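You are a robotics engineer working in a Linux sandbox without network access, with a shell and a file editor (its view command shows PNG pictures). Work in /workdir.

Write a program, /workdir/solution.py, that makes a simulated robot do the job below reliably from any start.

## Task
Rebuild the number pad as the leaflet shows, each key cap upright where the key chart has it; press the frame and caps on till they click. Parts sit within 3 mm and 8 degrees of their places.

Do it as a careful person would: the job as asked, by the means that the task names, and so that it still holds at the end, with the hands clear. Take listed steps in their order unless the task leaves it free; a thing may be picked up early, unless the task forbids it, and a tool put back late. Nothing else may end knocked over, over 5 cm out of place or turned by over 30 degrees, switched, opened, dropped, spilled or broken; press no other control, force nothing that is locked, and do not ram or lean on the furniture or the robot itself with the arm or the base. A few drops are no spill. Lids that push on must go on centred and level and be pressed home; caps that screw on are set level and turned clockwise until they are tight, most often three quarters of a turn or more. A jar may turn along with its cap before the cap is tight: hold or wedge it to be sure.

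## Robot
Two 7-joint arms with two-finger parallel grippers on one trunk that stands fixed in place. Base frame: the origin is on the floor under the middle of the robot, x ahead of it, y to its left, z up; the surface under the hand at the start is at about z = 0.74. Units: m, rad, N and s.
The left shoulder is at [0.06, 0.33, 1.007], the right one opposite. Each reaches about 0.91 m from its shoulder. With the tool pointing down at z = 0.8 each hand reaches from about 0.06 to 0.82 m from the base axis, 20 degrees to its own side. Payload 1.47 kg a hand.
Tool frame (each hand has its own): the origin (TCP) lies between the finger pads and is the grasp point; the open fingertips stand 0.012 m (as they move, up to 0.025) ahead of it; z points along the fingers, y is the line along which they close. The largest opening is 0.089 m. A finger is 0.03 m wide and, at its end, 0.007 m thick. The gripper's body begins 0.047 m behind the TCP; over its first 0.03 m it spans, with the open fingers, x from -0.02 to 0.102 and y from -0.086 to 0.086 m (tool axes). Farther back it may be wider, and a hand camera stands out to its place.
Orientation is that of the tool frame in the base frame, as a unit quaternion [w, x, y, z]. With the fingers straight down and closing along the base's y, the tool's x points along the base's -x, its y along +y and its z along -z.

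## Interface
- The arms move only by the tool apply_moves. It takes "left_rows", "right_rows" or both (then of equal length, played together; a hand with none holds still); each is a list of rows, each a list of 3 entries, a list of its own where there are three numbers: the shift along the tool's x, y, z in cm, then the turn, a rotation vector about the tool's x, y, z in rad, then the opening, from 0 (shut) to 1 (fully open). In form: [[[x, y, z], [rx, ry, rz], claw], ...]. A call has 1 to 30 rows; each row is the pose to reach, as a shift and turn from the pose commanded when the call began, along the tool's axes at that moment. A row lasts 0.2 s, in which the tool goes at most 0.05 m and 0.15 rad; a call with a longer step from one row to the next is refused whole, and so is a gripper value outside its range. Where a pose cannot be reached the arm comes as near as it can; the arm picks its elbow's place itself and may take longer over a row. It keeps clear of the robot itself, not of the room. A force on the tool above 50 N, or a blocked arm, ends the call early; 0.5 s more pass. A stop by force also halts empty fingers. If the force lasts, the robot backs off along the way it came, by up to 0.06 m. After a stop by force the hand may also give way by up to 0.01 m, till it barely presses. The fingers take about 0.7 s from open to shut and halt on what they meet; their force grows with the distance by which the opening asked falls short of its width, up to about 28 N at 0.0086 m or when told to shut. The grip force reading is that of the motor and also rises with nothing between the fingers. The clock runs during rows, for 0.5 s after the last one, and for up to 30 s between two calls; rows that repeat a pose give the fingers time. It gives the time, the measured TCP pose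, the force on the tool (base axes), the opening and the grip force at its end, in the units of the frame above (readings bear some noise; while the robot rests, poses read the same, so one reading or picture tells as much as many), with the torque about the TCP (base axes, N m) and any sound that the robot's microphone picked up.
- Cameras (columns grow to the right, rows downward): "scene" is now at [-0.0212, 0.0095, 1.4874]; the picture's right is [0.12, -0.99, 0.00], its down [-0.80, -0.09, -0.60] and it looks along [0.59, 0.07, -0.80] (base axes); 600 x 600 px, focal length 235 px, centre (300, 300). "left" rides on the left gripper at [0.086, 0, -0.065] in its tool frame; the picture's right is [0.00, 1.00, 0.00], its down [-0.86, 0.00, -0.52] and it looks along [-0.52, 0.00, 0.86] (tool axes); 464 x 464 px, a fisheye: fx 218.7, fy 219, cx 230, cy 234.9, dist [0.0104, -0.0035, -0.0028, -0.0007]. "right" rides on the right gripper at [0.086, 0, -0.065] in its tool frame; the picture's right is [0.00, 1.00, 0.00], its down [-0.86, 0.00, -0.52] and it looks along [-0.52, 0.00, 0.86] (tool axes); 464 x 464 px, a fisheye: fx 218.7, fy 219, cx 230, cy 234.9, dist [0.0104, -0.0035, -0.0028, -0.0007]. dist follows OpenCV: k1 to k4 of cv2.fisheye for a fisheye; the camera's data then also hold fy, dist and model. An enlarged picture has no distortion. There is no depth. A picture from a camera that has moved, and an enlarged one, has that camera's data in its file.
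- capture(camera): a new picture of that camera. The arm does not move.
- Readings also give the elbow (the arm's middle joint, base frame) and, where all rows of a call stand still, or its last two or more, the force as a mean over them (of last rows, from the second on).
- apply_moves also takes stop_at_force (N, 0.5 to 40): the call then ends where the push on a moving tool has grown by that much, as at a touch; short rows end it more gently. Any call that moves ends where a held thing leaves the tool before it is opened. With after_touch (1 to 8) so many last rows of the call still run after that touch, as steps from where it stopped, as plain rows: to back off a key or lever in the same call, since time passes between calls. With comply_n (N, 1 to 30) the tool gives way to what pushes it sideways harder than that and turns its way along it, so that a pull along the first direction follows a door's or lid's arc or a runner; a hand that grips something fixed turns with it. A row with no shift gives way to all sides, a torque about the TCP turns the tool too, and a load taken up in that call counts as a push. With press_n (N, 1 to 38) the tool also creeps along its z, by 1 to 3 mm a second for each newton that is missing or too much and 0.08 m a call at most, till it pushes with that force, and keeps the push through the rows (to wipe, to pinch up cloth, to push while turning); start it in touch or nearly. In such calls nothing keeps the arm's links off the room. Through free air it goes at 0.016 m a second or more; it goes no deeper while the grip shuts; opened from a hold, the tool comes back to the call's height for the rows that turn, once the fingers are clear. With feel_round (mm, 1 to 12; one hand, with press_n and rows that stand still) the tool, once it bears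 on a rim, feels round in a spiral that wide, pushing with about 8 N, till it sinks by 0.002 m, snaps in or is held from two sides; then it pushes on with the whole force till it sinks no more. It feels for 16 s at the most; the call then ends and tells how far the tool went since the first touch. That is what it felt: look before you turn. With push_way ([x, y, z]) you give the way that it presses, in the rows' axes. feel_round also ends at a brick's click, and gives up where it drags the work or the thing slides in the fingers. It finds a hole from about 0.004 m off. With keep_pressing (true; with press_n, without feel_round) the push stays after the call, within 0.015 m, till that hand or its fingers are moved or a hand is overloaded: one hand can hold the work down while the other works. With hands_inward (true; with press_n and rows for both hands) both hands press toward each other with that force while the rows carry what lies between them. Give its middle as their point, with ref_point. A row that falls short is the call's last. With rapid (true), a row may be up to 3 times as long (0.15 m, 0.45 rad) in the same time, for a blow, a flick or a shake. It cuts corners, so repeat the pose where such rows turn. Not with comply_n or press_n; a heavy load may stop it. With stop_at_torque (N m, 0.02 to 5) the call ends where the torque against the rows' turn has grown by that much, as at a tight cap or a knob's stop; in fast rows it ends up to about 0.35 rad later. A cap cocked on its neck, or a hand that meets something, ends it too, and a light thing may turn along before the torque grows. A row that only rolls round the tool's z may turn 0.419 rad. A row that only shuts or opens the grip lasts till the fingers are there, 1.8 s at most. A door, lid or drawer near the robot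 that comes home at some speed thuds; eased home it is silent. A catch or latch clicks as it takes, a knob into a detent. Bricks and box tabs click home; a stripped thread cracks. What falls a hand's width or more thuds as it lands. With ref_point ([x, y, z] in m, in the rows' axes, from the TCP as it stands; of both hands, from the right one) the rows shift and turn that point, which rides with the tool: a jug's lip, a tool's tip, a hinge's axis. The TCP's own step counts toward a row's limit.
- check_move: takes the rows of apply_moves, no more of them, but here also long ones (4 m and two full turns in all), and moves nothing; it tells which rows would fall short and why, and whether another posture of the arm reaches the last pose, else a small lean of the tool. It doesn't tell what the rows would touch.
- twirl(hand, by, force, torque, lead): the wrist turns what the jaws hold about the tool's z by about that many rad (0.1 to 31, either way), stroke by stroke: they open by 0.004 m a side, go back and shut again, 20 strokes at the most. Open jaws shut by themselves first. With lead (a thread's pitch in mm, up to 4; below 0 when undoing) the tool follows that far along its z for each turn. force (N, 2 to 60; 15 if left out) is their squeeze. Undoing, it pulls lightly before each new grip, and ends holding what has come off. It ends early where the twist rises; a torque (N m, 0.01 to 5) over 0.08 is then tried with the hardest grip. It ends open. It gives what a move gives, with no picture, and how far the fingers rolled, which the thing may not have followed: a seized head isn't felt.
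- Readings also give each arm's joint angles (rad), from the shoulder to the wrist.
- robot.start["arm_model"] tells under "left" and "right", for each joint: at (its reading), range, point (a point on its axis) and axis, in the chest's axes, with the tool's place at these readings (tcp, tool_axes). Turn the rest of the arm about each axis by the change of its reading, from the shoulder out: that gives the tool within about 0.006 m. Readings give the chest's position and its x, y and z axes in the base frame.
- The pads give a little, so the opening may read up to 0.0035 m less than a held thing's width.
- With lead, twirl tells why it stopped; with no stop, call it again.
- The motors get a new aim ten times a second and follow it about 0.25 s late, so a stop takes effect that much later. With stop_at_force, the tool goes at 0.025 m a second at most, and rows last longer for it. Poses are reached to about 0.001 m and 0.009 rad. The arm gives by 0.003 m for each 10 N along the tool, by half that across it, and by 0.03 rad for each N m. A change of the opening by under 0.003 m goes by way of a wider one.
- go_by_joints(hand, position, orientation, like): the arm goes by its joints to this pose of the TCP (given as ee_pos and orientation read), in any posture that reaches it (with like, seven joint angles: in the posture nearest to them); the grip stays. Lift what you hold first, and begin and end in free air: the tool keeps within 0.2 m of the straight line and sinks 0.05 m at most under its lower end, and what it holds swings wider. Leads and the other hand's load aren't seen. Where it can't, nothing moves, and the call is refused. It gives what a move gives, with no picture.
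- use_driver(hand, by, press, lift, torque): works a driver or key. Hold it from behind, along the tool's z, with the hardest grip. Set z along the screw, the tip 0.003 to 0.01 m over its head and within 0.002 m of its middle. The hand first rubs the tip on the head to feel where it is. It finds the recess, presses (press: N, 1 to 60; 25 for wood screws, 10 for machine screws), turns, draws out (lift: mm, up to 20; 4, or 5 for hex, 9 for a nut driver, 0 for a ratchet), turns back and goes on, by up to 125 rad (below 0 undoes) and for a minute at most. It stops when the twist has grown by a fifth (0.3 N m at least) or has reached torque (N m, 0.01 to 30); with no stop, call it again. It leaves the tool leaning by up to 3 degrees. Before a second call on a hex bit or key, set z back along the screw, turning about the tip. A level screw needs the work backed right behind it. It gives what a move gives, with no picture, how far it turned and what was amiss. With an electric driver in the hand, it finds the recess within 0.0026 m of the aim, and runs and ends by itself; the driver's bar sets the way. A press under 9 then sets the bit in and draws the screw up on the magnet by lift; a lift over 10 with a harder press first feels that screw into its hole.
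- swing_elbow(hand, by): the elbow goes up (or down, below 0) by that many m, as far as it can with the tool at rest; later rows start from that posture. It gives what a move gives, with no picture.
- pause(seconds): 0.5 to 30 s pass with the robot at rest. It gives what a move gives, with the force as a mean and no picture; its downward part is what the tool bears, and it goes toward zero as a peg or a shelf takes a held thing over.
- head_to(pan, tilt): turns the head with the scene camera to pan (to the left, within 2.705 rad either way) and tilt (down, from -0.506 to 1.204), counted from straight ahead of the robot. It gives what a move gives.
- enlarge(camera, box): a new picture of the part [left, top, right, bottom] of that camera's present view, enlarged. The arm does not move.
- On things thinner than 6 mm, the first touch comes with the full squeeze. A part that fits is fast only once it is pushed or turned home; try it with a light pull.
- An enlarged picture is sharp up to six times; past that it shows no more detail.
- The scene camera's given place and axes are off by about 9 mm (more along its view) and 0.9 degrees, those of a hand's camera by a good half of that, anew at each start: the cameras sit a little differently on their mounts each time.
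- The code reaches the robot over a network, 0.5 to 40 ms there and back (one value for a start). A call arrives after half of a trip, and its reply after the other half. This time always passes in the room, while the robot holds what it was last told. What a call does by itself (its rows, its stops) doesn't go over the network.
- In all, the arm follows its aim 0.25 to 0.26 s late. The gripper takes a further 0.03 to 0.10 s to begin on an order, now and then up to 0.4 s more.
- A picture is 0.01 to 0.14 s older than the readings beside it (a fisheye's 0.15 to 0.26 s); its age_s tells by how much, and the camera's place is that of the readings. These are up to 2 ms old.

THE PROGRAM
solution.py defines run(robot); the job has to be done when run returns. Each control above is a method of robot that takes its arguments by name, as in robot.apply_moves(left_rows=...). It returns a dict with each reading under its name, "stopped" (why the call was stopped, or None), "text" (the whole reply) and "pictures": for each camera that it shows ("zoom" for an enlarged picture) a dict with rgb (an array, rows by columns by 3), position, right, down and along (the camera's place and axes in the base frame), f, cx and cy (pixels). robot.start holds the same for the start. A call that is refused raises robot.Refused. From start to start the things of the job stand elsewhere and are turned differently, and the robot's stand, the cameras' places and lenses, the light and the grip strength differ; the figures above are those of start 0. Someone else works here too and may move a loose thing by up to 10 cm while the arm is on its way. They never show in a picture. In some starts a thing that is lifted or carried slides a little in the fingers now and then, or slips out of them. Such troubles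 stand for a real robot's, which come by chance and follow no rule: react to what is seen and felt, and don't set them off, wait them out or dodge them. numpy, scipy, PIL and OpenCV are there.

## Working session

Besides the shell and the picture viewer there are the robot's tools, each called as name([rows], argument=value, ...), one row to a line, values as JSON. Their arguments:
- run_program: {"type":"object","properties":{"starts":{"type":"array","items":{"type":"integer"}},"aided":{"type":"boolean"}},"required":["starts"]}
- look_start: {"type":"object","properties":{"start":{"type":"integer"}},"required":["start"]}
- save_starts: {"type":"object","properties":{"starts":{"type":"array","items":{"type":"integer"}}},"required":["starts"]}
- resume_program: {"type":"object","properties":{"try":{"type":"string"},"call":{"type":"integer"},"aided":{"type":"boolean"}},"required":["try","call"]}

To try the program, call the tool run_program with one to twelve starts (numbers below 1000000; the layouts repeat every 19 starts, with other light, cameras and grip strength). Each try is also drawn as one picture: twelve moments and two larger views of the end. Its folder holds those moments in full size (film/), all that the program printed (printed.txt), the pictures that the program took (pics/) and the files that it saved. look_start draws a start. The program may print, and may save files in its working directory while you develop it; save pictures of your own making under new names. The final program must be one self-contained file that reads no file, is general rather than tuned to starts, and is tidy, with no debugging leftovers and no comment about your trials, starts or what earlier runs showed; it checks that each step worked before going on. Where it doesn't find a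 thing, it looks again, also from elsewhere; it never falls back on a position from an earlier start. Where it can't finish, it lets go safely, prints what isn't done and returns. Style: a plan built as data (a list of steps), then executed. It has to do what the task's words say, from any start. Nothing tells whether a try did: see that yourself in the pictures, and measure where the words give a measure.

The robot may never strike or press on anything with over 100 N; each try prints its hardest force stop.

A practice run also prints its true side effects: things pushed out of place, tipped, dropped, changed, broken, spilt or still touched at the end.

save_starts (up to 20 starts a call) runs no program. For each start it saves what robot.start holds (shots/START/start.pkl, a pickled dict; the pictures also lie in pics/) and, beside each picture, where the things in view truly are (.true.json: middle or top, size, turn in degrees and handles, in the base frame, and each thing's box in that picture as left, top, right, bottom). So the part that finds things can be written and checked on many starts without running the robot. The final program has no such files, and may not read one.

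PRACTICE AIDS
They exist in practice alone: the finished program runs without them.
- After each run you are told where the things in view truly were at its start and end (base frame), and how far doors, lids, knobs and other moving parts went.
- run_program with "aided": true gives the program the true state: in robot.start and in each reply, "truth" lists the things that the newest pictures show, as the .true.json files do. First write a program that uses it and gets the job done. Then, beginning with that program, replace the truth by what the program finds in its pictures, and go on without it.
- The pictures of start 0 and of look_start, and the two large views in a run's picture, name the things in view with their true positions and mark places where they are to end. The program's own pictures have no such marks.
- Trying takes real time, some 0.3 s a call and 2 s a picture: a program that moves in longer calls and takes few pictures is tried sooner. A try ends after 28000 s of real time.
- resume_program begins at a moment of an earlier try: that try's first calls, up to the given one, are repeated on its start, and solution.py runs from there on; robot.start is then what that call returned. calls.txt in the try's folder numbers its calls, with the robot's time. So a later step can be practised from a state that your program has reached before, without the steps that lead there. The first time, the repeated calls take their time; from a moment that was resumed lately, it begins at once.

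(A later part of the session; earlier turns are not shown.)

```bash
cd /workdir && ls && wc -l dev/p*.py && cat mk.sh && cat dev/p1.py dev/p2.py
```

```text
dev
lib0.py
mk.sh
mont.py
pics
pr.sh
runs
shots
solution.py
start0
  135 dev/p1.py
  129 dev/p2.py
  234 dev/p3.py
  109 dev/p4.py
   92 dev/p5.py
  142 dev/p6.py
  416 dev/p7.py
 1257 total
#!/bin/bash
cd /workdir; cat dev/p1.py dev/p2.py dev/p3.py dev/p4.py dev/p5.py dev/p6.py dev/p7.py "$@" > solution.py; python3 -c "import solution" && wc -l solution.py
"""Rebuilds the number pad: switch board onto the case, frame on top, then the thirteen key caps.

Everything is found with the hand cameras. Poses are 4 x 4 matrices in the base frame, lowered so
that the bench top is z = 0. A part's own frame has its origin under its middle and y toward NUM.
"""
import itertools
from collections import Counter, namedtuple
from functools import lru_cache

import cv2
import numpy as np
from numpy.linalg import inv, norm
from scipy import ndimage, optimize
from scipy.spatial.transform import Rotation

MM = 0.001
UP = np.array([0.0, 0.0, 1.0])
DOWN = np.diag([-1.0, 1.0, -1.0])  # tool axes with the fingers straight down


class Trouble(Exception):
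    """A step did not come out as it should have."""


# ---------------------------------------------------------------------------------------- geometry

def pose(place=(0, 0, 0), axes=None):
    matrix = np.eye(4)
    matrix[:3, 3] = place
    if axes is not None:
        matrix[:3, :3] = axes
    return matrix


def turn(*vector):
    return cv2.Rodrigues(np.array(vector, float))[0]


def turn_of(matrix):
    return Rotation.from_matrix(matrix[:3, :3]).as_rotvec()


def lying(x, y, yaw, z=0.0):
    return pose((x, y, z), turn(0, 0, yaw))


def raised(matrix, by):
    return pose(UP * by) @ matrix


def backed(tool, height):
    """The tool drawn back along its fingers till it stands that much higher."""
    return tool @ pose(UP * height / tool[2, 2])


def mapped(matrix, points):
    return points @ matrix[:3, :3].T + matrix[:3, 3]


def heading(vector):
    return np.arctan2(vector[1], vector[0])


def wrap(angle):
    return (angle + np.pi) % (2 * np.pi) - np.pi


def unit(vectors):
    return vectors / (norm(vectors, axis=-1, keepdims=True) + 1e-12)


def apart(one, other):
    """Distance and angle between two poses."""
    between = inv(one) @ other
    return norm(between[:3, 3]), norm(turn_of(between))


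def tool_at(x, y, z, lean_x, lean_y, yaw):
    """The tool pointing down, rolled by yaw and then leaned about the base's x and y."""
    return pose((x, y, z), turn(lean_x, lean_y, 0) @ turn(0, 0, yaw) @ DOWN)


def tool_numbers(tool):
    """The inverse of tool_at."""
    axis = np.cross(-UP, tool[:3, 2])
    lean = unit(axis) * np.arctan2(norm(axis), -tool[2, 2])
    return np.r_[tool[:3, 3], lean[:2], heading(-turn(*-lean) @ tool[:3, 0])]


def tool_way(start, goal, step, swing=0.12):
    """Poses along the straight way to the goal, no farther apart than step and swing."""
    first = tool_numbers(start)
    change = tool_numbers(goal) - first
    change[5] = wrap(change[5])
    count = int(max(norm(change[:3]) / step, norm(change[3:]) / swing)) + 1
    return [tool_at(*first + change * (i + 1) / count) for i in range(count)]


def box(width, length, bottom, top, x=0.0, y=0.0):
    """Lower and upper corner of a box whose measures are given in mm."""
    return np.array([[x - width / 2, y - length / 2, bottom], [x + width / 2, y + length / 2, top]]) * MM


def widened(block, by):
    return block + np.outer([-by, by], [1, 1, 0])


def corners(block):
    return np.array(list(itertools.product(*block.T)))


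def skin(blocks):
    """Points spread over the faces of the boxes."""
    points = []
    for low, high in blocks:
        counts = np.clip((high - low) // (5 * MM) + 2, 2, np.maximum(7, (high - low) // (12 * MM))).astype(int)
        grid = np.stack(np.meshgrid(*map(np.linspace, low, high, counts)), -1).reshape(-1, 3)
        points.append(grid[((grid == low) | (grid == high)).any(1)])
    return np.vstack(points)


def distance_to(points, frame, block):
    """How near the points come to a box that stands in that frame."""
    local = mapped(inv(frame), points)
    return norm(local - np.clip(local, *block), axis=1).min()


def hidden(points, eye, frame, blocks):
    """Which points the boxes, standing in that frame, hide from the eye."""
    start = mapped(inv(frame), eye)
    way = (mapped(inv(frame), points) - start)[:, None, None] + 1e-9
    cuts = (np.array(blocks) - start) / way
    enters, leaves = cuts.min(2).max(2), cuts.max(2).min(2)
    return ((enters < leaves) & (enters > 0) & (enters < 1 - 1.2 * MM / norm(way[:, 0], axis=2))).any(1)



# ------------------------------------------------------------------------------------------ shapes

MAT, CREAM, BROWN, STEEL = (100, 148, 128), (220, 218, 195), (112, 80, 64), (170, 170, 170)
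SLATE, BLACK, WHITE = (72, 72, 78), (35, 35, 35), (235, 235, 228)

LEGENDS = {  # outlines in tenths of a mm: x y x y ..., with a slash between rings
    "7": "-14 -34 -15 -23 -10 -6 12 33 8 35 -26 36 -27 45 -25 47 26 46 26 33 6 -1 -1 -32",
    "8": "-3 12 6 13 11 20 10 32 2 37 -7 35 -12 27 -10 17/-5 -26 7 -24 12 -16 12 -4 3 3 -8 2 -14 -7 -13 -18/-3 -35"
         " -22 -28 -27 -21 -29 -12 -25 -1 -15 8 -25 20 -24 35 -15 43 0 46 15 43 24 34 24 19 14 8 24 -2 27 -14 24 "
         "-23 18 -30",
    "9": "-2 3 6 5 13 15 10 29 1 36 -11 31 -14 20 -11 10/-4 -35 -19 -30 -26 -19 -17 -16 -6 -24 2 -24 10 -16 13 -2 "
         "9 0 -4 -6 -16 -3 -24 5 -27 22 -25 32 -19 40 1 46 13 43 21 35 26 22 27 3 23 -17 18 -26 8 -33/26 -55 23 "
         "-57 -26 -56 -28 -51 -24 -48 21 -49",
    "4": "-16 -7 6 -5 6 29 0 25 -17 -1/10 -35 7 -32 5 -19 -29 -17 -31 -8 2 43 6 46 17 47 21 42 20 -3 24 -7 30 -8 "
         "32 -14 30 -17 22 -19 19 -34",
    "5": "-18 -31 -26 -23 -28 -16 -18 -14 -9 -22 2 -24 10 -18 13 -6 9 3 2 7 -16 2 -26 4 -23 45 22 46 24 41 21 36 "
         "-9 36 -12 18 -10 16 -1 18 12 17 22 10 28 -5 24 -22 16 -30 7 -34 -5 -35",
    "6": "-1 -25 7 -23 13 -10 10 1 1 6 -8 3 -13 -5 -10 -18/0 -35 -13 -32 -22 -23 -26 -12 -28 8 -25 24 -18 37 -9 44"
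         " 4 46 18 41 24 30 13 28 6 35 -3 35 -11 27 -14 12 -11 10 3 16 14 14 25 3 27 -11 19 -29/27 -54 23 -58 -25 "
         "-57 -28 -52 -23 -48 24 -49",
    "1": "26 -35 -26 -33 -25 -25 -10 -25 -6 -20 -5 30 -10 32 -22 25 -26 26 -24 34 -6 46 5 46 9 44 8 -21 12 -25 27 "
         "-26",
    "2": "23 -35 -29 -33 -26 -18 5 12 11 21 9 30 1 35 -8 34 -15 25 -26 26 -23 37 -14 44 9 45 19 40 24 33 25 20 21 "
         "11 -11 -19 -7 -23 23 -24 26 -27",
    "3": "-8 -34 -21 -29 -29 -14 -17 -12 -4 -24 3 -23 10 -19 12 -13 10 -5 4 0 -8 2 -9 9 7 15 11 28 6 34 0 36 -8 34"
         " -16 26 -25 27 -27 31 -16 43 4 46 18 41 24 33 24 19 12 7 24 -4 26 -17 22 -26 14 -32",
    "0": "-2 -25 8 -18 12 3 10 29 1 36 -10 31 -14 15 -13 -14 -8 -23/-4 -35 -15 -31 -23 -22 -27 -9 -28 11 -21 37 "
         "-12 44 0 46 14 42 21 34 25 20 26 0 22 -18 16 -28 6 -34",
    "+": "-4 -25 -8 -21 -9 2 -34 5 -36 16 -32 19 -10 20 -7 45 4 47 8 43 8 21 33 18 35 7 32 4 9 3 7 -21 5 -24",
    "DEL": "-41 -7 -33 -6 -27 2 -29 13 -38 18 -45 14 -45 -4/52 -13 26 -12 27 24 34 22 35 -5 52 -7 54 -10/-11 -13 -12"
           " 23 17 24 16 19 -3 16 -1 9 14 9 16 4 -1 2 -4 -4 0 -7 17 -8 18 -13/-52 -13 -52 23 -36 25 -24 20 -18 7 -23"
           " -8 -31 -13",
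    "ENTER": "113 11 117 8 135 8 141 14 141 21 134 27 115 27/-6 -27 -9 24 -13 27 -27 28 -29 35 -25 38 25 37 26 28 11 "
             "27 7 24 6 -24 3 -28/-38 -26 -54 -26 -78 14 -81 -25 -85 -28 -92 -26 -92 37 -76 36 -51 -4 -49 35 -45 38 "
             "-38 37/101 -27 98 -23 99 36 138 37 150 32 155 23 156 15 144 -3 156 -27 144 -27 128 -4 117 -3 112 -6 111 "
             "-26/86 -27 35 -26 36 37 76 38 86 36 86 30 82 27 49 25 51 12 81 10 84 3 80 0 52 0 48 -4 48 -12 53 -17 85 "
             "-18 88 -21/-105 -27 -156 -26 -156 37 -109 38 -105 36 -108 28 -142 26 -141 12 -112 11 -107 6 -111 1 -139 "
             "0 -143 -3 -143 -12 -139 -17 -105 -18 -103 -21",
}


class Shape:
    """What a part looks like: coloured boxes, the outlines that show clearly, and a printed legend.

    Pictures are compared with it in the plane at the height face, within its window.
    """

    def __init__(self, face, window, boxes, outlines, holes=(), legend="", ink=BLACK):
        self.face, self.window = face * MM, np.array(window) * MM
        self.boxes, self.outlines, self.holes, self.ink = boxes, outlines, holes, ink
        self.legend = [np.array(ring.split(), float).reshape(-1, 2) * 0.1 * MM for ring in legend.split("/") if ring]
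        self.blocks = np.array([block for block, _ in boxes if block[1, 2] > block[0, 2]])
        self.bounds = np.array([self.blocks[:, 0].min(0), self.blocks[:, 1].max(0)])
        self.size = self.bounds[1] - self.bounds[0]
        self.skin = skin([self.bounds])

    def carrying(self, other, offset):
        """This shape with another one standing on it."""
        return Shape(max(self.face, other.face + offset[2] if not other.legend else 0) / MM, self.window / MM,
                     self.boxes + [(block + offset, colour) for block, colour in other.boxes],
                     self.outlines + [block + offset for block in other.outlines],
                     [*self.holes, *(block + offset for block in other.holes)])

    def edges(self, eye):
        """Points on the edges that stand out when seen from there, and the level direction across each."""
        points, across = [], []
        for (low, high), outward in [(block, 1) for block in self.outlines] + [(block, -1) for block in self.holes]:
            for axis, side in itertools.product((0, 1), (-1, 1)):
                normal, along = np.eye(3)[axis] * side, np.eye(3)[1 - axis]
                middle = (low + high + normal * (high - low)) / 2
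                middle[2] = low[2] if outward * normal @ (eye - middle) > 0 else high[2]
                half = max(0.33 * (high - low) @ along, (high - low) @ along / 2 - 7 * MM)
                spots = np.linspace(-half, half, int(np.clip(half / 2 / MM, 10 if self.legend else 3, 24)))
                points += list(middle + np.outer(spots, along))
                across += [normal] * len(spots)
        return np.array(points), np.array(across)

    def drawn(self, eye, scale):
        """The window as it would look from there, in pixels of that size."""
        size = np.round(self.window / scale).astype(int)
        picture = np.full((3 * size[1], 3 * size[0], 3), MAT, np.uint8)

        def pixels(points):
            flat = eye + (points - eye) * (self.face - eye[2]) / (points[:, 2:] - eye[2])
            return np.round(3 * (flat[:, :2] / scale + size / 2) - 0.5).astype(np.int32)

        for block, colour in sorted(self.boxes[-1:] if self.legend else self.boxes, key=lambda item: item[0][1, 2]):
            outline = pixels(corners(block))
            cv2.fillConvexPoly(picture, cv2.convexHull(outline), np.multiply(colour, 0.7).tolist())
            cv2.fillConvexPoly(picture, cv2.convexHull(outline[1::2].copy()), colour)
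        if self.legend:
            cv2.fillPoly(picture, [pixels(np.insert(ring, 2, self.face, 1)) for ring in self.legend], self.ink)
        return cv2.GaussianBlur(cv2.resize(picture, size, interpolation=cv2.INTER_AREA).astype(np.float32), (0, 0), 0.7)


def cap_shape(key, colour=CREAM, ink=BLACK, width=18):
    skirt, top = box(width, 18, 0, 4.5), box(width - 3.9, 14.1, 13, 13)
    return Shape(13, (width - 5, 13), [(skirt, colour), (box(width - 3.9, 14.1, 0, 13), colour)], [skirt, top],
                 legend=LEGENDS[key], ink=ink)


CHART = [["7", "8", "9"], ["4", "5", "6"], ["1", "2", "3"], ["0", "+", "DEL"], ["ENTER"]]
STEMS = {key: (19.6 * (column - (len(keys) - 1) / 2), 58.3 - 29.64 * row)
         for row, keys in enumerate(CHART) for column, key in enumerate(keys)}
PLATE = box(52.1, 136.2, 17.7, 17.7, y=-2.1)
LABEL = box(45.9, 13.9, 25, 25, y=81)
COLLARS = [box(7.6, 6.5, 11.5, 11.5, *stem) for stem in STEMS.values()]

SHAPES = {
    "case": Shape(17.7, (96, 198), [(box(86, 188, 0, 17.6), BROWN), (PLATE, STEEL),
                                    (box(27, 5, 17.7, 17.7, y=-84.6), (175, 155, 130))],
                  [box(85.4, 187, 0, 17.2), PLATE]),
    "board": Shape(8, (69, 170), [(box(59, 160, 0, 5.2), SLATE), *((collar, WHITE) for collar in COLLARS),
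                                  *((box(14, 14, 5.2, 11, *stem), BLACK) for stem in STEMS.values()),
                                  *((box(4.4, 4.4, 11, 18, *stem), CREAM) for stem in STEMS.values())],
                   [box(58.6, 159.5, 0, 5.2), *COLLARS]),
    "frame": Shape(12.8, (96, 198), [(box(12.2, 188.2, 0, 12.8, x=-37), CREAM), (box(12.2, 188.2, 0, 12.8, x=37), CREAM),
                                     (box(62, 23.2, 0, 12.8, y=-82.5), CREAM), (box(62, 25.1, 0, 12.8, y=81.55), CREAM),
                                     (box(54, 23, 12.8, 24.9, y=81), CREAM), (LABEL, (140, 115, 100))],
                   [box(86.2, 188.2, 0, 12.8), LABEL], [box(61.8, 139.9, 0, 12.8, y=-0.95)]),
    **{key: cap_shape(key) for key in "7894561230"},
    "+": cap_shape("+", (120, 122, 132), WHITE),
    "DEL": cap_shape("DEL", (190, 45, 48), WHITE),
    "ENTER": cap_shape("ENTER", (230, 125, 50), WHITE, width=57),
}
SEATS = {"board": np.array([0, 0, 18]) * MM, "frame": np.array([0, 0, 18]) * MM,
         **{key: np.array([*stem, 31]) * MM for key, stem in STEMS.items()}}
```

```bash
cd /workdir && cat dev/p3.py dev/p4.py
```

```text
# ------------------------------------------------------------------------------------------- hands

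BENCH_LEVEL = 0.74  # roughly; each hand then feels for it
OPEN = 0.0884
REACH = 0.636  # shoulder to wrist, a little short of a straight arm
WRIST_RANGE = 2.98


def tip_length(gap):
    """How far the fingertips stand ahead of the TCP: they swing forward as they close."""
    return np.interp(gap, np.array([0, 8, 18, 27, 40, 62, 75, 88.4]) * MM,
                     np.array([23.7, 24.5, 24.9, 24.6, 23.7, 20.2, 16.8, 12]) * MM)


def gripper_blocks(gap):
    """Fingers, links and body as boxes in the tool frame."""
    half, tip = gap / 2 / MM, tip_length(gap) / MM
    blocks = [box(40, 2 * max(60, half + 42), -77, -45), box(76, 124, -150, -70), box(110, 110, -300, -150)]
    for side in (-1, 1):
        blocks += [box(30, 7, tip - 20, tip, y=side * (half + 3.5)),
                   box(30, 14, tip - 42, tip - 20, y=side * (half + 7)),
                   box(36, 38, -45, tip - 42, y=side * (half + 14))]
    return blocks


@lru_cache
def gripper_skin(gap):
    return skin(gripper_blocks(gap) + [box(32, 36, -100, -47, x=86)])


def camera_pose(picture):
    axes = np.array([picture["right"], picture["down"], picture["along"]], float).T
    return pose(picture["position"], Rotation.from_matrix(axes).as_matrix())


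class Hand:
    """One arm with its gripper and camera."""

    def __init__(self, robot, side):
        self.robot, self.side = robot, side
        self.sign = 1 if side == "left" else -1
        self.level = BENCH_LEVEL
        self.opening = OPEN
        self.held = self.grip = None  # the shape in the fingers and its pose in the tool frame
        self.clicks = 0
        self.settled = True
        self.read(robot.start)
        self.aim = self.tool
        self.lens = robot.start["pictures"][side]
        self.given_mount = self.mount = inv(self.reading) @ camera_pose(self.lens)
        self.rest = tool_at(0.28, 0.27 * self.sign, 0.46, 0, 0, np.pi)

        model = robot.start["arm_model"][side]
        chest = raised(pose(robot.start["chest position"], np.transpose(robot.start["chest axes"])), -BENCH_LEVEL)
        self.pivots = mapped(chest, np.array(model["point"]))
        self.axes = unit(np.array(model["axis"]) @ chest[:3, :3].T)
        self.model_joints = np.array(model["at"])
        self.model_tool = chest @ pose(model["tcp"], Rotation.from_matrix(np.transpose(model["tool_axes"])).as_matrix())
        self.shoulder = self.pivots[1]

    def read(self, reply):
        w, x, y, z = reply[f"{self.side}_orientation"]
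        self.reading = pose(reply[f"{self.side}_ee_pos"], Rotation.from_quat([x, y, z, w]).as_matrix())
        self.gap = reply[f"{self.side}_finger_gap"]
        self.joints = np.array(reply[f"{self.side}_joint angles"])
        self.clicks += any(line.startswith("heard") and "snap" in line for line in reply["text"].splitlines())
        return reply

    @property
    def tool(self):
        return raised(self.reading, -self.level)

    @property
    def resting(self):
        return apart(self.tool, self.rest)[0] < 0.02

    def forward(self, joints):
        """The tool's pose at these joint angles, with a point on each joint's axis and its direction."""
        matrix, pivots, axes = np.eye(4), [], []
        for pivot, axis, angle in zip(self.pivots, self.axes, joints - self.model_joints):
            pivots.append(mapped(matrix, pivot))
            axes.append(matrix[:3, :3] @ axis)
            rotation = turn(*axis * angle)
            matrix = matrix @ pose(pivot - rotation @ pivot, rotation)
        return matrix @ self.model_tool, np.array(pivots), np.array(axes)

    def stretch(self, tool):
        """Distance from the shoulder to the wrist with the tool at that pose."""
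        out = tool[:3, 3] - 0.247 * tool[:3, 2] - self.shoulder
        return norm(out - 0.076 * unit(out - out @ tool[:3, 2] * tool[:3, 2]))

    def reaches(self, tool, spare=0.0):
        """Whether the arm can take this pose, away from its own base and from the other hand."""
        if (self.stretch(tool) > REACH - spare or norm(tool[:2, 3] - self.shoulder[:2]) < 0.22
                or norm(tool[:2, 3] - self.rest[:2, 3] * [1, -1]) < 0.17):
            return False
        joints = self.posture(tool)
        return joints is not None and abs(joints[6]) < WRIST_RANGE

    def within_reach(self, tool, inward=0.0):
        """The pose drawn toward the shoulder by that much, and farther if the arm is too short for it."""
        way = unit((self.shoulder - tool[:3, 3]) * [1, 1, 0])
        nearer = [pose(way * by) @ tool for by in np.arange(inward, 0.3, 0.005)]
        return next((tool for tool in nearer if self.stretch(tool) <= REACH), nearer[-1])

    def skin(self):
        """Points on the hand and on what it holds, in the tool frame."""
        own = gripper_skin(round(self.gap, 3))
        return own if self.held is None else np.vstack([own, mapped(self.grip, self.held.skin)])

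    def screens(self):
        """What the hand puts in the way of its own camera."""
        own = [(self.tool, gripper_blocks(self.gap))]
        return own if self.held is None else own + [(self.tool @ self.grip, self.held.blocks)]

    def posture(self, tool):
        """Joint angles for that pose with the elbow up and a little inward, away from the room; or None."""
        out = tool[:3, 3] - 0.247 * tool[:3, 2] - self.shoulder
        twist = np.clip(3.3 * (0.36 - norm(out[:2])), -0.5, 0.4)
        joints = np.array([-self.sign * heading(out) - twist, 2.5 * (norm(out[:2]) - 0.4), twist, 1.8, 0, 1.1, 0])
        free = [0, 1, 3, 4, 5]
        for _ in range(25):
            now, pivots, axes = self.forward(joints)
            miss = np.r_[tool[:3, 3] - now[:3, 3], 0.3 * np.cross(now[:3, 2], tool[:3, 2])]
            if norm(miss) < 0.2 * MM:
                joints[6] = turn_of(tool @ inv(now)) @ axes[6]
                return joints
            swing = axes - np.outer(axes @ now[:3, 2], now[:3, 2])
            effect = np.c_[np.cross(axes, now[:3, 3] - pivots), 0.3 * swing][free]
            step = np.linalg.lstsq(effect.T, miss, rcond=None)[0]
            joints[free] += step / max(1, np.abs(step).max() / 0.4)
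        return None

    def hop(self, goal, joints):
        """Goes to the goal by its joints, into that posture."""
        x, y, z, w = Rotation.from_matrix(goal[:3, :3]).as_quat().tolist()
        reply = self.read(self.robot.go_by_joints(hand=self.side, position=(goal[:3, 3] + UP * self.level).tolist(),
                                                  orientation=[w, x, y, z], like=joints.tolist()))
        self.aim, self.settled = (self.tool if reply["stopped"] else goal), False
        if reply["stopped"]:
            raise Trouble(f"the {self.side} arm {reply['stopped']}")

    def move(self, goal, step=0.04, opening=None, stop=None):
        """Goes straight to the goal in rows of that length. Tells whether it got there."""
        self.opening = self.opening if opening is None else min(opening, OPEN)
        self.settled = False
        guard = {} if stop is None else {"stop_at_force": stop}
        way = tool_way(self.aim, goal, step)
        for first in range(0, len(way), 30):
            stage = way[first:first + 30]
            rows = [[(row[:3, 3] * 100).tolist(), turn_of(row).tolist(), float(self.opening / OPEN)]
                    for row in inv(self.aim) @ stage]
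            reply = self.read(self.robot.apply_moves(**{f"{self.side}_rows": rows}, **guard))
            distance, angle = apart(stage[-1], self.tool)
            if reply["stopped"] or distance > 6 * MM or angle > 0.05:
                self.aim = self.tool
                return False
            off = inv(stage[-1]) @ self.tool  # the motors' aim lies between what was asked and what is read
            self.aim = stage[-1] @ pose(off[:3, 3] / 2, turn(*turn_of(off) / 2))
        return True

    def go(self, goal, **how):
        if not self.move(goal, **how):
            raise Trouble(f"the {self.side} hand did not get to where it was going")

    def align(self, goal, within=0.55 * MM):
        """Goes to a near goal and corrects for the friction in the joints."""
        for _ in range(4):
            self.go(goal, step=8 * MM)
            if norm((self.tool - goal)[:2, 3]) < within and abs((self.tool - goal)[2, 3]) < 2 * within:
                break

    def set_fingers(self, opening):
        self.move(self.aim, opening=opening)
        self.settle()

    def settle(self):
        if not self.settled:
            self.read(self.robot.pause(seconds=0.5))
            self.settled = True

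    def photograph(self, points, widest=2.0):
        """An enlarged picture that just shows these points, as far as the tangent of their angle is under widest."""
        self.settle()
        local = mapped(inv(self.tool @ self.mount), points)
        flat = np.clip(local[:, :2] / np.maximum(local[:, 2:], MM), -widest, widest)
        half = max(np.ptp(flat, axis=0).max() / 2 + 0.01, 0.14)
        middle = np.clip((flat.min(0) + flat.max(0)) / 2, half - widest - 0.01, widest + 0.01 - half)
        wanted = np.arctan([middle - half, middle + half])
        angles = wanted.copy()
        for _ in range(12):  # the picture will hold all of the fisheye's box, whose corners reach farther out
            grid = np.stack(np.meshgrid(*np.linspace(*angles, 9).T), -1).reshape(-1, 2)
            shown = unit(grid) * np.tan(np.minimum(norm(grid, axis=1, keepdims=True), 1.4))
            angles += 0.5 * (wanted - np.arctan([shown.min(0), shown.max(0)]))
        pixels = np.clip(angles * self.lens["f"] + [self.lens["cx"], self.lens["cy"]], 0, self.lens["rgb"].shape[0])
        return View(self, self.robot.enlarge(camera=self.side, box=pixels.ravel().tolist())["pictures"]["zoom"])


class View:
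    """An enlarged picture together with the state of the hand that took it."""

    def __init__(self, hand, picture):
        self.hand, self.gap = hand, hand.gap
        self.rgb = picture["rgb"].astype(np.float32)
        self.focus, self.centre = picture["f"], np.array([picture["cx"], picture["cy"]]) - 0.25
        self.reading = hand.reading.copy()  # the camera's axes are given more finely than the tool's
        self.reading[:3, :3] = (camera_pose(picture) @ inv(hand.given_mount))[:3, :3]

    @property
    def tool(self):
        return raised(self.reading, -self.hand.level)

    @property
    def camera(self):
        return self.tool @ self.hand.mount

    def grain(self, frame):
        """How wide a pixel is at the frame's origin."""
        return max((inv(self.camera) @ frame)[2, 3], 0.05) / self.focus

    def colours(self, points):
        """The colours seen at a grid of points; NaN outside the picture."""
        local = mapped(inv(self.camera), points)
        pixels = (local[..., :2] / np.maximum(local[..., 2:], 1e-6) * self.focus + self.centre).astype(np.float32)
        return cv2.remap(self.rgb, np.clip(pixels, -9, 9999), None, cv2.INTER_CUBIC, borderValue=(np.nan,) * 3)

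    def plan(self, frame, size, scale):
        """The picture laid out flat on the frame's xy plane: size pixels of that scale round its origin."""
        local = inv(self.camera) @ frame @ pose([*((1 - size) / 2 * scale), 0], np.eye(3) * scale)
        lens = np.array([[self.focus, 0, self.centre[0]], [0, self.focus, self.centre[1]], [0, 0, 1]])
        smooth = cv2.blur(self.rgb, (int(scale / self.grain(frame)) // 2 * 2 + 1,) * 2)
        return cv2.warpPerspective(smooth, lens @ local[:3, [0, 1, 3]], size, borderValue=cv2.mean(self.rgb),
                                   flags=cv2.INTER_LINEAR | cv2.WARP_INVERSE_MAP)


# ------------------------------------------------------------------------------------------ vision

ON_BENCH = np.array([5 * MM, 5 * MM, 0.01 * MM, 1e-4, 1e-4, 0.2])  # how far each of six freedoms may stray
ANYHOW = np.array([0.02, 0.02, 0.02, 0.1, 0.1, 0.2])
VIVID = 3 * np.eye(3) - 2 / 3  # hue tells more than brightness
ALL_ROUND = np.radians(np.arange(0, 360, 9))
NEARLY = np.radians([-6, -3, 0, 3, 6])

Match = namedtuple("Match", "score name place")


def likeness(picture, pattern):
    """Normalised correlation of the logarithms of the colours, for each place of the pattern in the picture."""
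    picture, pattern = (cv2.transform(np.log(colours + 25), VIVID) for colours in (picture, pattern))
    picture, pattern = picture - picture.mean((0, 1)), pattern - pattern.mean((0, 1))
    rows, columns = pattern.shape[:2]
    sums, squares = (cv2.blur(layer, (columns, rows), anchor=(0, 0))[:1 - rows, :1 - columns]
                     for layer in (picture, picture ** 2))
    spread = np.maximum(squares - sums ** 2, 0).mean(2) + 0.002
    return cv2.matchTemplate(picture, pattern, cv2.TM_CCORR) / pattern.size / np.sqrt(spread * pattern.var())


def search(view, shapes, guess, span, turns, scale):
    """The best match within span of the guess for each of the named shapes and turns, best first."""
    found, margin = [], int(span / scale)
    for angle in turns:
        frame, plans = guess @ lying(0, 0, angle), {}
        for name, shape in shapes.items():
            pattern = shape.drawn(mapped(inv(frame), view.camera[:3, 3]), scale)
            size = (pattern.shape[1] + 2 * margin, pattern.shape[0] + 2 * margin)
            if size not in plans:
                plans[size] = view.plan(frame @ pose(UP * shape.face), np.array(size), scale)
            _, best, _, where = cv2.minMaxLoc(likeness(plans[size], pattern))
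            found.append(Match(best, name, frame @ pose([*(np.subtract(where, margin) * scale), 0])))
    return sorted(found, key=lambda match: -match.score)


def fit(view, shape, guess, reach, freedom=ON_BENCH, screens=()):
    """Moves the shape till its edges lie on those in the picture.

    Gives the pose and the share of the unhidden edges that agree with it. Screens are (frame, boxes) in the way.
    """
    eye = view.camera[:3, 3]
    points, across = shape.edges(mapped(inv(guess), eye))
    seen = ~hidden(mapped(guess, points), eye, guess, shape.blocks)
    for frame, blocks in screens:
        seen &= ~hidden(mapped(guess, points), eye, frame, blocks)
    points, across = points[seen], across[seen]
    fine = 0.3 * MM + 0.6 * view.grain(guess)
    change, found, steps = np.zeros(6), guess, np.linspace(-1.5, 1.5, 31)
    for width in [*np.geomspace(max(reach, fine), fine, 5), fine] if len(points) > 15 else []:
        profiles = view.colours(mapped(found, points[:, None] + across[:, None] * steps[:, None] * 1.5 * width))
        slopes = norm(ndimage.gaussian_filter1d(profiles, 1.5, axis=1, order=1), axis=2)
        inside = np.isfinite(slopes).all(1)
        slopes = np.nan_to_num(slopes) * inside[:, None]
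        peaks = (slopes >= ndimage.maximum_filter1d(slopes, 3, axis=1)) * slopes * np.exp(-steps ** 2)
        peak = peaks[:, 1:-1].argmax(1) + 1
        before, at, after = (slopes[np.arange(len(peak)), peak + i] for i in (-1, 0, 1))
        offsets = (steps[peak] + 0.05 * (after - before) / np.maximum(2 * at - before - after, 1e-3)) * 1.5 * width
        strong = np.minimum(at / 1.0, 1) * (peaks[:, 1:-1].max(1) > 0)
        normals = unit(np.cross(np.cross(UP, across), points - mapped(inv(found), eye)))
        effect = np.c_[normals, np.cross(points, normals)]
        misses = np.clip(offsets, -3 * width, 3 * width) * (normals * across).sum(1)
        step = np.zeros(6)
        for loose in (1.0, 0.6, 0.4):
            weights = strong / (1 + ((misses - effect @ step) / (loose * width)) ** 2) ** 2 / (1.5 * fine) ** 2
            step = np.linalg.solve(effect.T * weights @ effect + np.diag(freedom ** -2),
                                   effect.T * weights @ misses - change / freedom ** 2)
        change += step
        found = guess @ pose(change[:3], turn(*change[3:]))
        share = (strong * (np.abs(misses - effect @ step) < fine)).sum() / max(inside.sum(), 16)
    return (found, share) if len(points) > 15 else (guess, 0.0)


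def recognise(view, shapes, guess, span, turns, freedom=ON_BENCH, screens=()):
    """Which of the shapes lies near the guess, and exactly where; None if none of them does."""
    printed = all(shape.legend for shape in shapes.values())
    scale = 0.4 * MM if printed else 1.5 * MM
    rough, tried, fitted = search(view, shapes, guess, span, turns, scale), [], []
    for score, name, place in rough:
        if score < max(rough[0].score - 0.15, 0.3) or len(tried) == 6:
            break
        if not any(name == other.name and apart(place, other.place)[1] < 0.6 for other in tried):
            tried.append(Match(score, name, place))
            place, share = fit(view, shapes[name], place, 2.5 * scale, freedom, screens)
            score = search(view, {name: shapes[name]}, place, 0.6 * scale, [0], scale / 2)[0].score
            if share > 0.55 and score > (0.75 if printed else 0.4):
                fitted.append(Match(score + share * (0.2 if printed else 1), name, place))
    return max(fitted, key=lambda match: match.score, default=None)


def mount_from(hand, views, places):
    """The camera's true place on the hand, the case's pose and the worst miss, from where views show the case."""
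    marks = corners(box(70, 160, 17.7, 17.7))[::2]
    rays = np.array([mapped(inv(view.camera) @ found, marks) for view, found in zip(views, places)])

    def mount(numbers):
        return hand.given_mount @ pose(numbers[:3], turn(*numbers[3:6]))

    def misses(numbers):
        placed = np.array([mapped(inv(view.tool @ mount(numbers)) @ lying(*numbers[6:]), marks) for view in views])
        across = (unit(placed) - unit(rays)) * norm(rays, axis=2, keepdims=True)
        return np.r_[across.ravel() / (0.3 * MM), numbers[:3] / 0.01, numbers[3:6] / 0.01]

    start = np.r_[np.zeros(6), places[0][:2, 3], heading(places[0][:, 0])]
    best = optimize.least_squares(misses, start, x_scale=0.01, loss="soft_l1")
    return mount(best.x), lying(*best.x[6:]), np.abs(best.fun[:-6]).max() * 0.3 * MM
```

```bash
cd /workdir && cat dev/p5.py dev/p6.py
```

```text
# ------------------------------------------------------------------------------------------- bench

CELL = 2.5 * MM
CORNER = np.array([0.31, -0.52, 0.0])  # of the mapped part of the bench
CELLS = np.array([256, 416])
TALL, LOW = 0.30, 0.04  # heights allowed for the leaflets and walls, and for other things lying about


class Bench:
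    """What is known of the bench: where the parts lie, and what else is in the way."""

    def __init__(self, shapes=SHAPES):
        self.shapes = dict(shapes)  # the case's shape grows as parts are fitted to it
        self.places = {}
        self.seen_free = np.zeros(CELLS[::-1], bool)
        self.bare = np.zeros(CELLS[::-1])  # how far round each cell nothing but the mat was seen
        self.room = np.full((1, 1, 1), 1.0)

    @staticmethod
    def covered(view):
        """The cells in which this view shows something other than the mat, or nothing."""
        grid = np.stack(np.meshgrid(*map(np.arange, CELLS), [0]), -1)[:, :, 0] * CELL + CORNER
        red, green, blue = np.log(np.maximum(view.colours(grid), 0) + 8).transpose(2, 0, 1)
        near = norm(grid[..., :2] - view.camera[:2, 3] + [0.08, 0], axis=2) < 0.2
        hues = np.stack([green - red, green - blue], -1)
        mat = np.nanmedian(hues[near], axis=0)
        return ~(np.abs(hues - mat) < [0.17, 0.22]).all(2)

    def outlines(self, view, names):
        """The cells that these parts hide in the view."""
        mask, eye = np.zeros(CELLS[::-1], np.uint8), view.camera[:3, 3]
        for name in names:
            for block in self.shapes[name].blocks:
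                points = mapped(self.places[name], corners(widened(block, 3 * MM)))
                flat = eye + (points - eye) * eye[2] / (eye[2] - points[:, 2:])
                cv2.fillConvexPoly(mask, cv2.convexHull(np.round((flat - CORNER)[:, :2] / CELL).astype(np.int32)), 1)
        return mask > 0

    @staticmethod
    def blobs(mask):
        """Middle and reach of each patch of the mask that could be a cap or a few of them."""
        labels, _ = ndimage.label(ndimage.binary_opening(mask, np.ones((4, 4))))
        patches = [np.argwhere(labels == label)[:, ::-1] * CELL + CORNER[:2] for label in range(1, labels.max() + 1)]
        spans = [norm(patch - patch.mean(0), axis=1).max() for patch in patches]
        return [(patch.mean(0), span) for patch, span in zip(patches, spans) if 7 * MM < span < 0.055]

    @staticmethod
    def wipe(mask, spot, span):
        rows, columns = np.indices(mask.shape)
        mask[np.hypot(columns * CELL + CORNER[0] - spot[0], rows * CELL + CORNER[1] - spot[1]) < span + CELL] = False

    def enter(self, view):
        """Notes where this view shows the bench to be free of foreign things."""
        covered = self.covered(view)
        self.seen_free |= ~covered | self.outlines(view, self.places)
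        room = ndimage.distance_transform_edt(~ndimage.binary_opening(covered, np.ones((3, 3)))) * CELL
        self.bare = np.maximum(self.bare, room)

    def bare_spots(self, near):
        """Points with bare mat all round them, nearest first."""
        spots = np.argwhere(self.bare > 0.04)[::7, ::-1] * CELL + CORNER[:2]
        return spots[np.argsort(norm(spots - near, axis=1))]

    def map_room(self):
        """Works out the distance to the nearest foreign thing for the space above the bench.

        Whatever runs out of the map at the back or the sides is tall, and leans back if it faces the robot.
        """
        things = ndimage.binary_opening(~self.seen_free, np.ones((4, 4)))
        broad, _ = ndimage.label(ndimage.binary_opening(things, np.ones((10, 10))))
        tall = np.isin(broad, np.setdiff1d(np.r_[broad[0], broad[-1], broad[:, -25:].ravel()], [0]))
        depth = np.cumsum(np.maximum.accumulate(tall, axis=1), axis=1) * CELL
        things &= ndimage.binary_dilation(ndimage.binary_opening(things, np.ones((7, 7))), iterations=3)
        heights = np.where(depth > 0, np.minimum(3.7 * depth, TALL), things * LOW)
        heights = ndimage.maximum_filter(heights, (2, 2))[::2, ::2].T
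        levels = np.arange(0, TALL + 0.06, 2 * CELL)
        self.room = ndimage.distance_transform_edt(levels >= heights[..., None]) * 2 * CELL - CELL

    def room_at(self, points):
        cells = np.clip(np.round((points - CORNER) / (2 * CELL)).astype(int), 0, np.array(self.room.shape) - 1)
        return self.room[tuple(cells.T)].min()

    def clearance(self, points, *besides):
        """How near the points come to a part other than those named; foreign things count as 4 mm nearer."""
        nearest = self.room_at(points) - 4 * MM
        points = points[points[:, 2] < 0.08]
        for name, place in self.places.items():
            if name not in besides and len(points):
                nearest = min(nearest, distance_to(points, place, self.shapes[name].bounds))
        return nearest


# ------------------------------------------------------------------------------------------- grips

Grip = namedtuple("Grip", "tool width opening rank final")  # final: it also suits fitting the part to the pad
Pick = namedtuple("Pick", "cost hand grip")
KEYS = list(STEMS)
ALONG, ACROSS = (0, np.pi), (np.pi / 2, -np.pi / 2)  # the fingers close along the part's y, or along its x
LOOK, LIFT = 0.085, 0.035  # how far above a part the hand stands to look at it, and to carry it


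def grip_at(x, y, low, yaw, width, play, rank, lean=0.0, final=True):
    """A grip in the part's frame, in mm: the fingertips come down to low, leaning about their line of closing."""
    axes = turn(0, 0, yaw) @ DOWN @ turn(0, lean, 0)
    shift = min(10, 25 * abs(lean))  # leaning fingers hold with their lower corner
    tips = np.array([x, y, low + (15 - shift) * abs(np.sin(lean))]) + np.sign(axes[2, 0]) * shift * axes[:, 0]
    tool = pose(tips * MM - tip_length(width * MM) * axes[:, 2], axes)
    return Grip(tool, width * MM, min((width + play) * MM, OPEN), rank + 4 * abs(lean), final and not lean)


@lru_cache
def grips(name):
    """The ways to hold a part."""
    leans = [0.15, -0.15, 0.3, -0.3, 0.45, -0.45, 0.6, -0.6, 0.75, -0.75]
    if name in KEYS:
        # The fingers keep off the cap's left neighbour, and in the top row above the NUM block.
        shifts = (5, 7) if any(name in row[1:] for row in CHART) else (0, -5, 5)
        low, width = (8, 16.5) if name in CHART[0] else (2, 18)
        sides = [(yaw, 18) for yaw in ALONG] + [(yaw, SHAPES[name].size[0] / MM) for yaw in ACROSS]
        return ([grip_at(x, 0, low, yaw, width, 18 - width + play, order / 4 + (play < 12))
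                 for order, x in enumerate(shifts) for yaw in ALONG for play in (12, 7)]
                + [grip_at(x * np.cos(yaw), x * np.sin(yaw), 2, yaw, width, play, bool(x) + (play < 12), lean, False)
                   for yaw, width in sides for play in (12, 7)
                   for x in (0, 7, -7) for lean in [0, *leans[:2 if x else None]]])
    low, width, spots = {"case": (2, 86, (0, 10, -10)), "board": (1, 59, (0, 20, -20, 40, -40)),
                         "frame": (3, 86.2, (0, 20, -20, 40, -40))}[name]
    found = [grip_at(0, y, low, yaw, width, 11, abs(y) / 20, lean) for y in spots for yaw in ACROSS for lean in [0, *leans[:6]]]
    if name == "frame":
        found += [grip_at(0, 81, 15, yaw, 54, 12, 2.5, lean) for yaw in ACROSS for lean in [0, *leans[:6]]]
    return found


class Planner:
    """Chooses hands, grips, free spots and ways from what is known of the bench."""

    def __init__(self, bench, hands):
        self.bench, self.hands = bench, hands
        self.failures = Counter()  # by hand and grip

    def room_for(self, hand, tool, opening, heights, *besides, spare=4 * MM):
        """The clearance of the hand on its way down to that pose from these heights; negative if it can't go there."""
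        stops = [backed(tool, height) for height in heights]
        if not all(hand.reaches(stop, spare) for stop in (stops[0], stops[-1])):
            return -1.0
        points = gripper_skin(round(opening, 3))
        if mapped(tool, points[points[:, 2] < -0.02])[:, 2].min() < 8 * MM:
            return -1.0
        return min(self.bench.clearance(mapped(stop, points), *besides) for stop in stops)

    def room_to_pick(self, hand, name, grip, place):
        return self.room_for(hand, place @ grip.tool, grip.opening, (0, 0.012, 0.035, LOOK), name)

    def room_to_fit(self, hand, name, grip, case, spare=4 * MM):
        seat = case @ pose(SEATS[name])
        return self.room_for(hand, seat @ grip.tool, grip.opening, (0, LIFT), "case", name, spare=spare)

    def picks(self, name, place, final):
        """The ways to take the part from that place, best first; if final, those that can also fit it."""
        ranked = []
        for hand, grip in itertools.product(self.hands, grips(name)):
            if final and not grip.final:
                continue
            room = self.room_to_pick(hand, name, grip, place)
            if final and room > 0:
                room = min(room, self.room_to_fit(hand, name, grip, self.bench.places["case"]))
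            if room > 1.5 * MM:
                cost = (grip.rank + 15 * MM / room + 25 * max(0, hand.stretch(place @ grip.tool) - 0.58)
                        + 0.5 * hand.resting + self.failures[hand, id(grip)])
                ranked.append(Pick(cost, hand, grip))
        return sorted(ranked, key=lambda pick: pick.cost)

    def handy(self, name, place):
        """Whether the part would be easy to take from there and fit."""
        return any(pick.cost < 2.5 for pick in self.picks(name, place, final=True))

    def workable(self, case, names, spare):
        """Whether all these parts could be fitted with the case lying there."""
        return all(any(self.room_to_fit(hand, name, grip, case, spare) > 4 * MM
                       for grip in grips(name) if grip.final and grip.rank < 1 for hand in self.hands) for name in names)

    def free_spots(self, name, near, *besides):
        """Places for the part with a margin round it, nearest first."""
        grid = np.stack(np.meshgrid(np.arange(0.38, 0.72, 0.01), np.arange(-0.32, 0.33, 0.01)), -1).reshape(-1, 2)
        for spot in grid[np.argsort(norm(grid - near[:2, 3], axis=1))]:
            place = lying(*spot, heading(near[:, 0]))
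            room = self.bench.clearance(mapped(place, self.bench.shapes[name].skin), name, *besides)
            if room > (0.027 if name in KEYS else 0.018):
                yield place

    def spot_for(self, name, near, hand, grip, suits):
        """The nearest free spot that suits and where this hand can set the part down with this grip; or None."""
        return next((spot for spot in self.free_spots(name, near)
                     if self.room_to_pick(hand, name, grip, spot) > 5 * MM and suits(spot)), None)

    def way(self, hand, goal):
        """Postures to go through to the goal: the lowest way that keeps clear of everything."""
        last, points = hand.posture(goal), hand.skin()
        if last is None:
            raise Trouble(f"a pose is out of the {hand.side} arm's reach")

        def clearance(joints):
            return min(self.bench.clearance(body := mapped(hand.forward(joints)[0], points)), body[:, 2].min())

        def above(tool, joints, level, inward):
            found = hand.posture(hand.within_reach(raised(tool, max(0, level - tool[2, 3])), inward * (tool[0, 3] > 0.5)))
            return found if found is None else np.r_[found[:6], np.clip(joints[6] + wrap(found[6] - joints[6]), -3, 3)]

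        need = min(0.014, clearance(hand.joints), clearance(last)) - 3 * MM
        for level, inward in [(0, 0), (0.09, 0), (0.12, 0), (0.17, 0), (0.17, 0.1), (0.26, 0.1), (0.37, 0), (0.37, 0.15)]:
            stops = [hand.joints, above(hand.tool, hand.joints, level, inward), above(goal, last, level, inward), last]
            way = None if any(stop is None for stop in stops) else self.hops(hand, stops)
            if way is not None and all(
                    clearance(joints) > need for one, other in zip([hand.joints] + way, way)
                    for joints in np.linspace(one, other, 3 + int(np.abs(other - one) @ [25, 25, 20, 20, 10, 10, 6]))):
                return way
        raise Trouble(f"there is no clear way for the {hand.side} hand")

    @staticmethod
    def hops(hand, stops):
        """Cuts the legs between the postures so short that the joints keep the tool near the straight line."""
        way = []
        for one, other in zip(stops, stops[1:]):
            start, end = hand.forward(one)[0], hand.forward(other)[0]
            if apart(start, end)[0] < 4 * MM and abs(one[6] - other[6]) < 0.05 and apart(start, end)[1] < 0.05:
                continue
            between = tool_way(start, end, 0.14 if min(start[2, 3], end[2, 3]) < 0.14 else 0.35, np.inf)
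            for tool, roll in zip(between, np.linspace(one[6], other[6], len(between) + 1)[1:]):
                joints = hand.posture(tool)
                if joints is None:
                    return None
                way.append(np.r_[joints[:6], roll])
        return way[:-1] + [stops[-1]]
```

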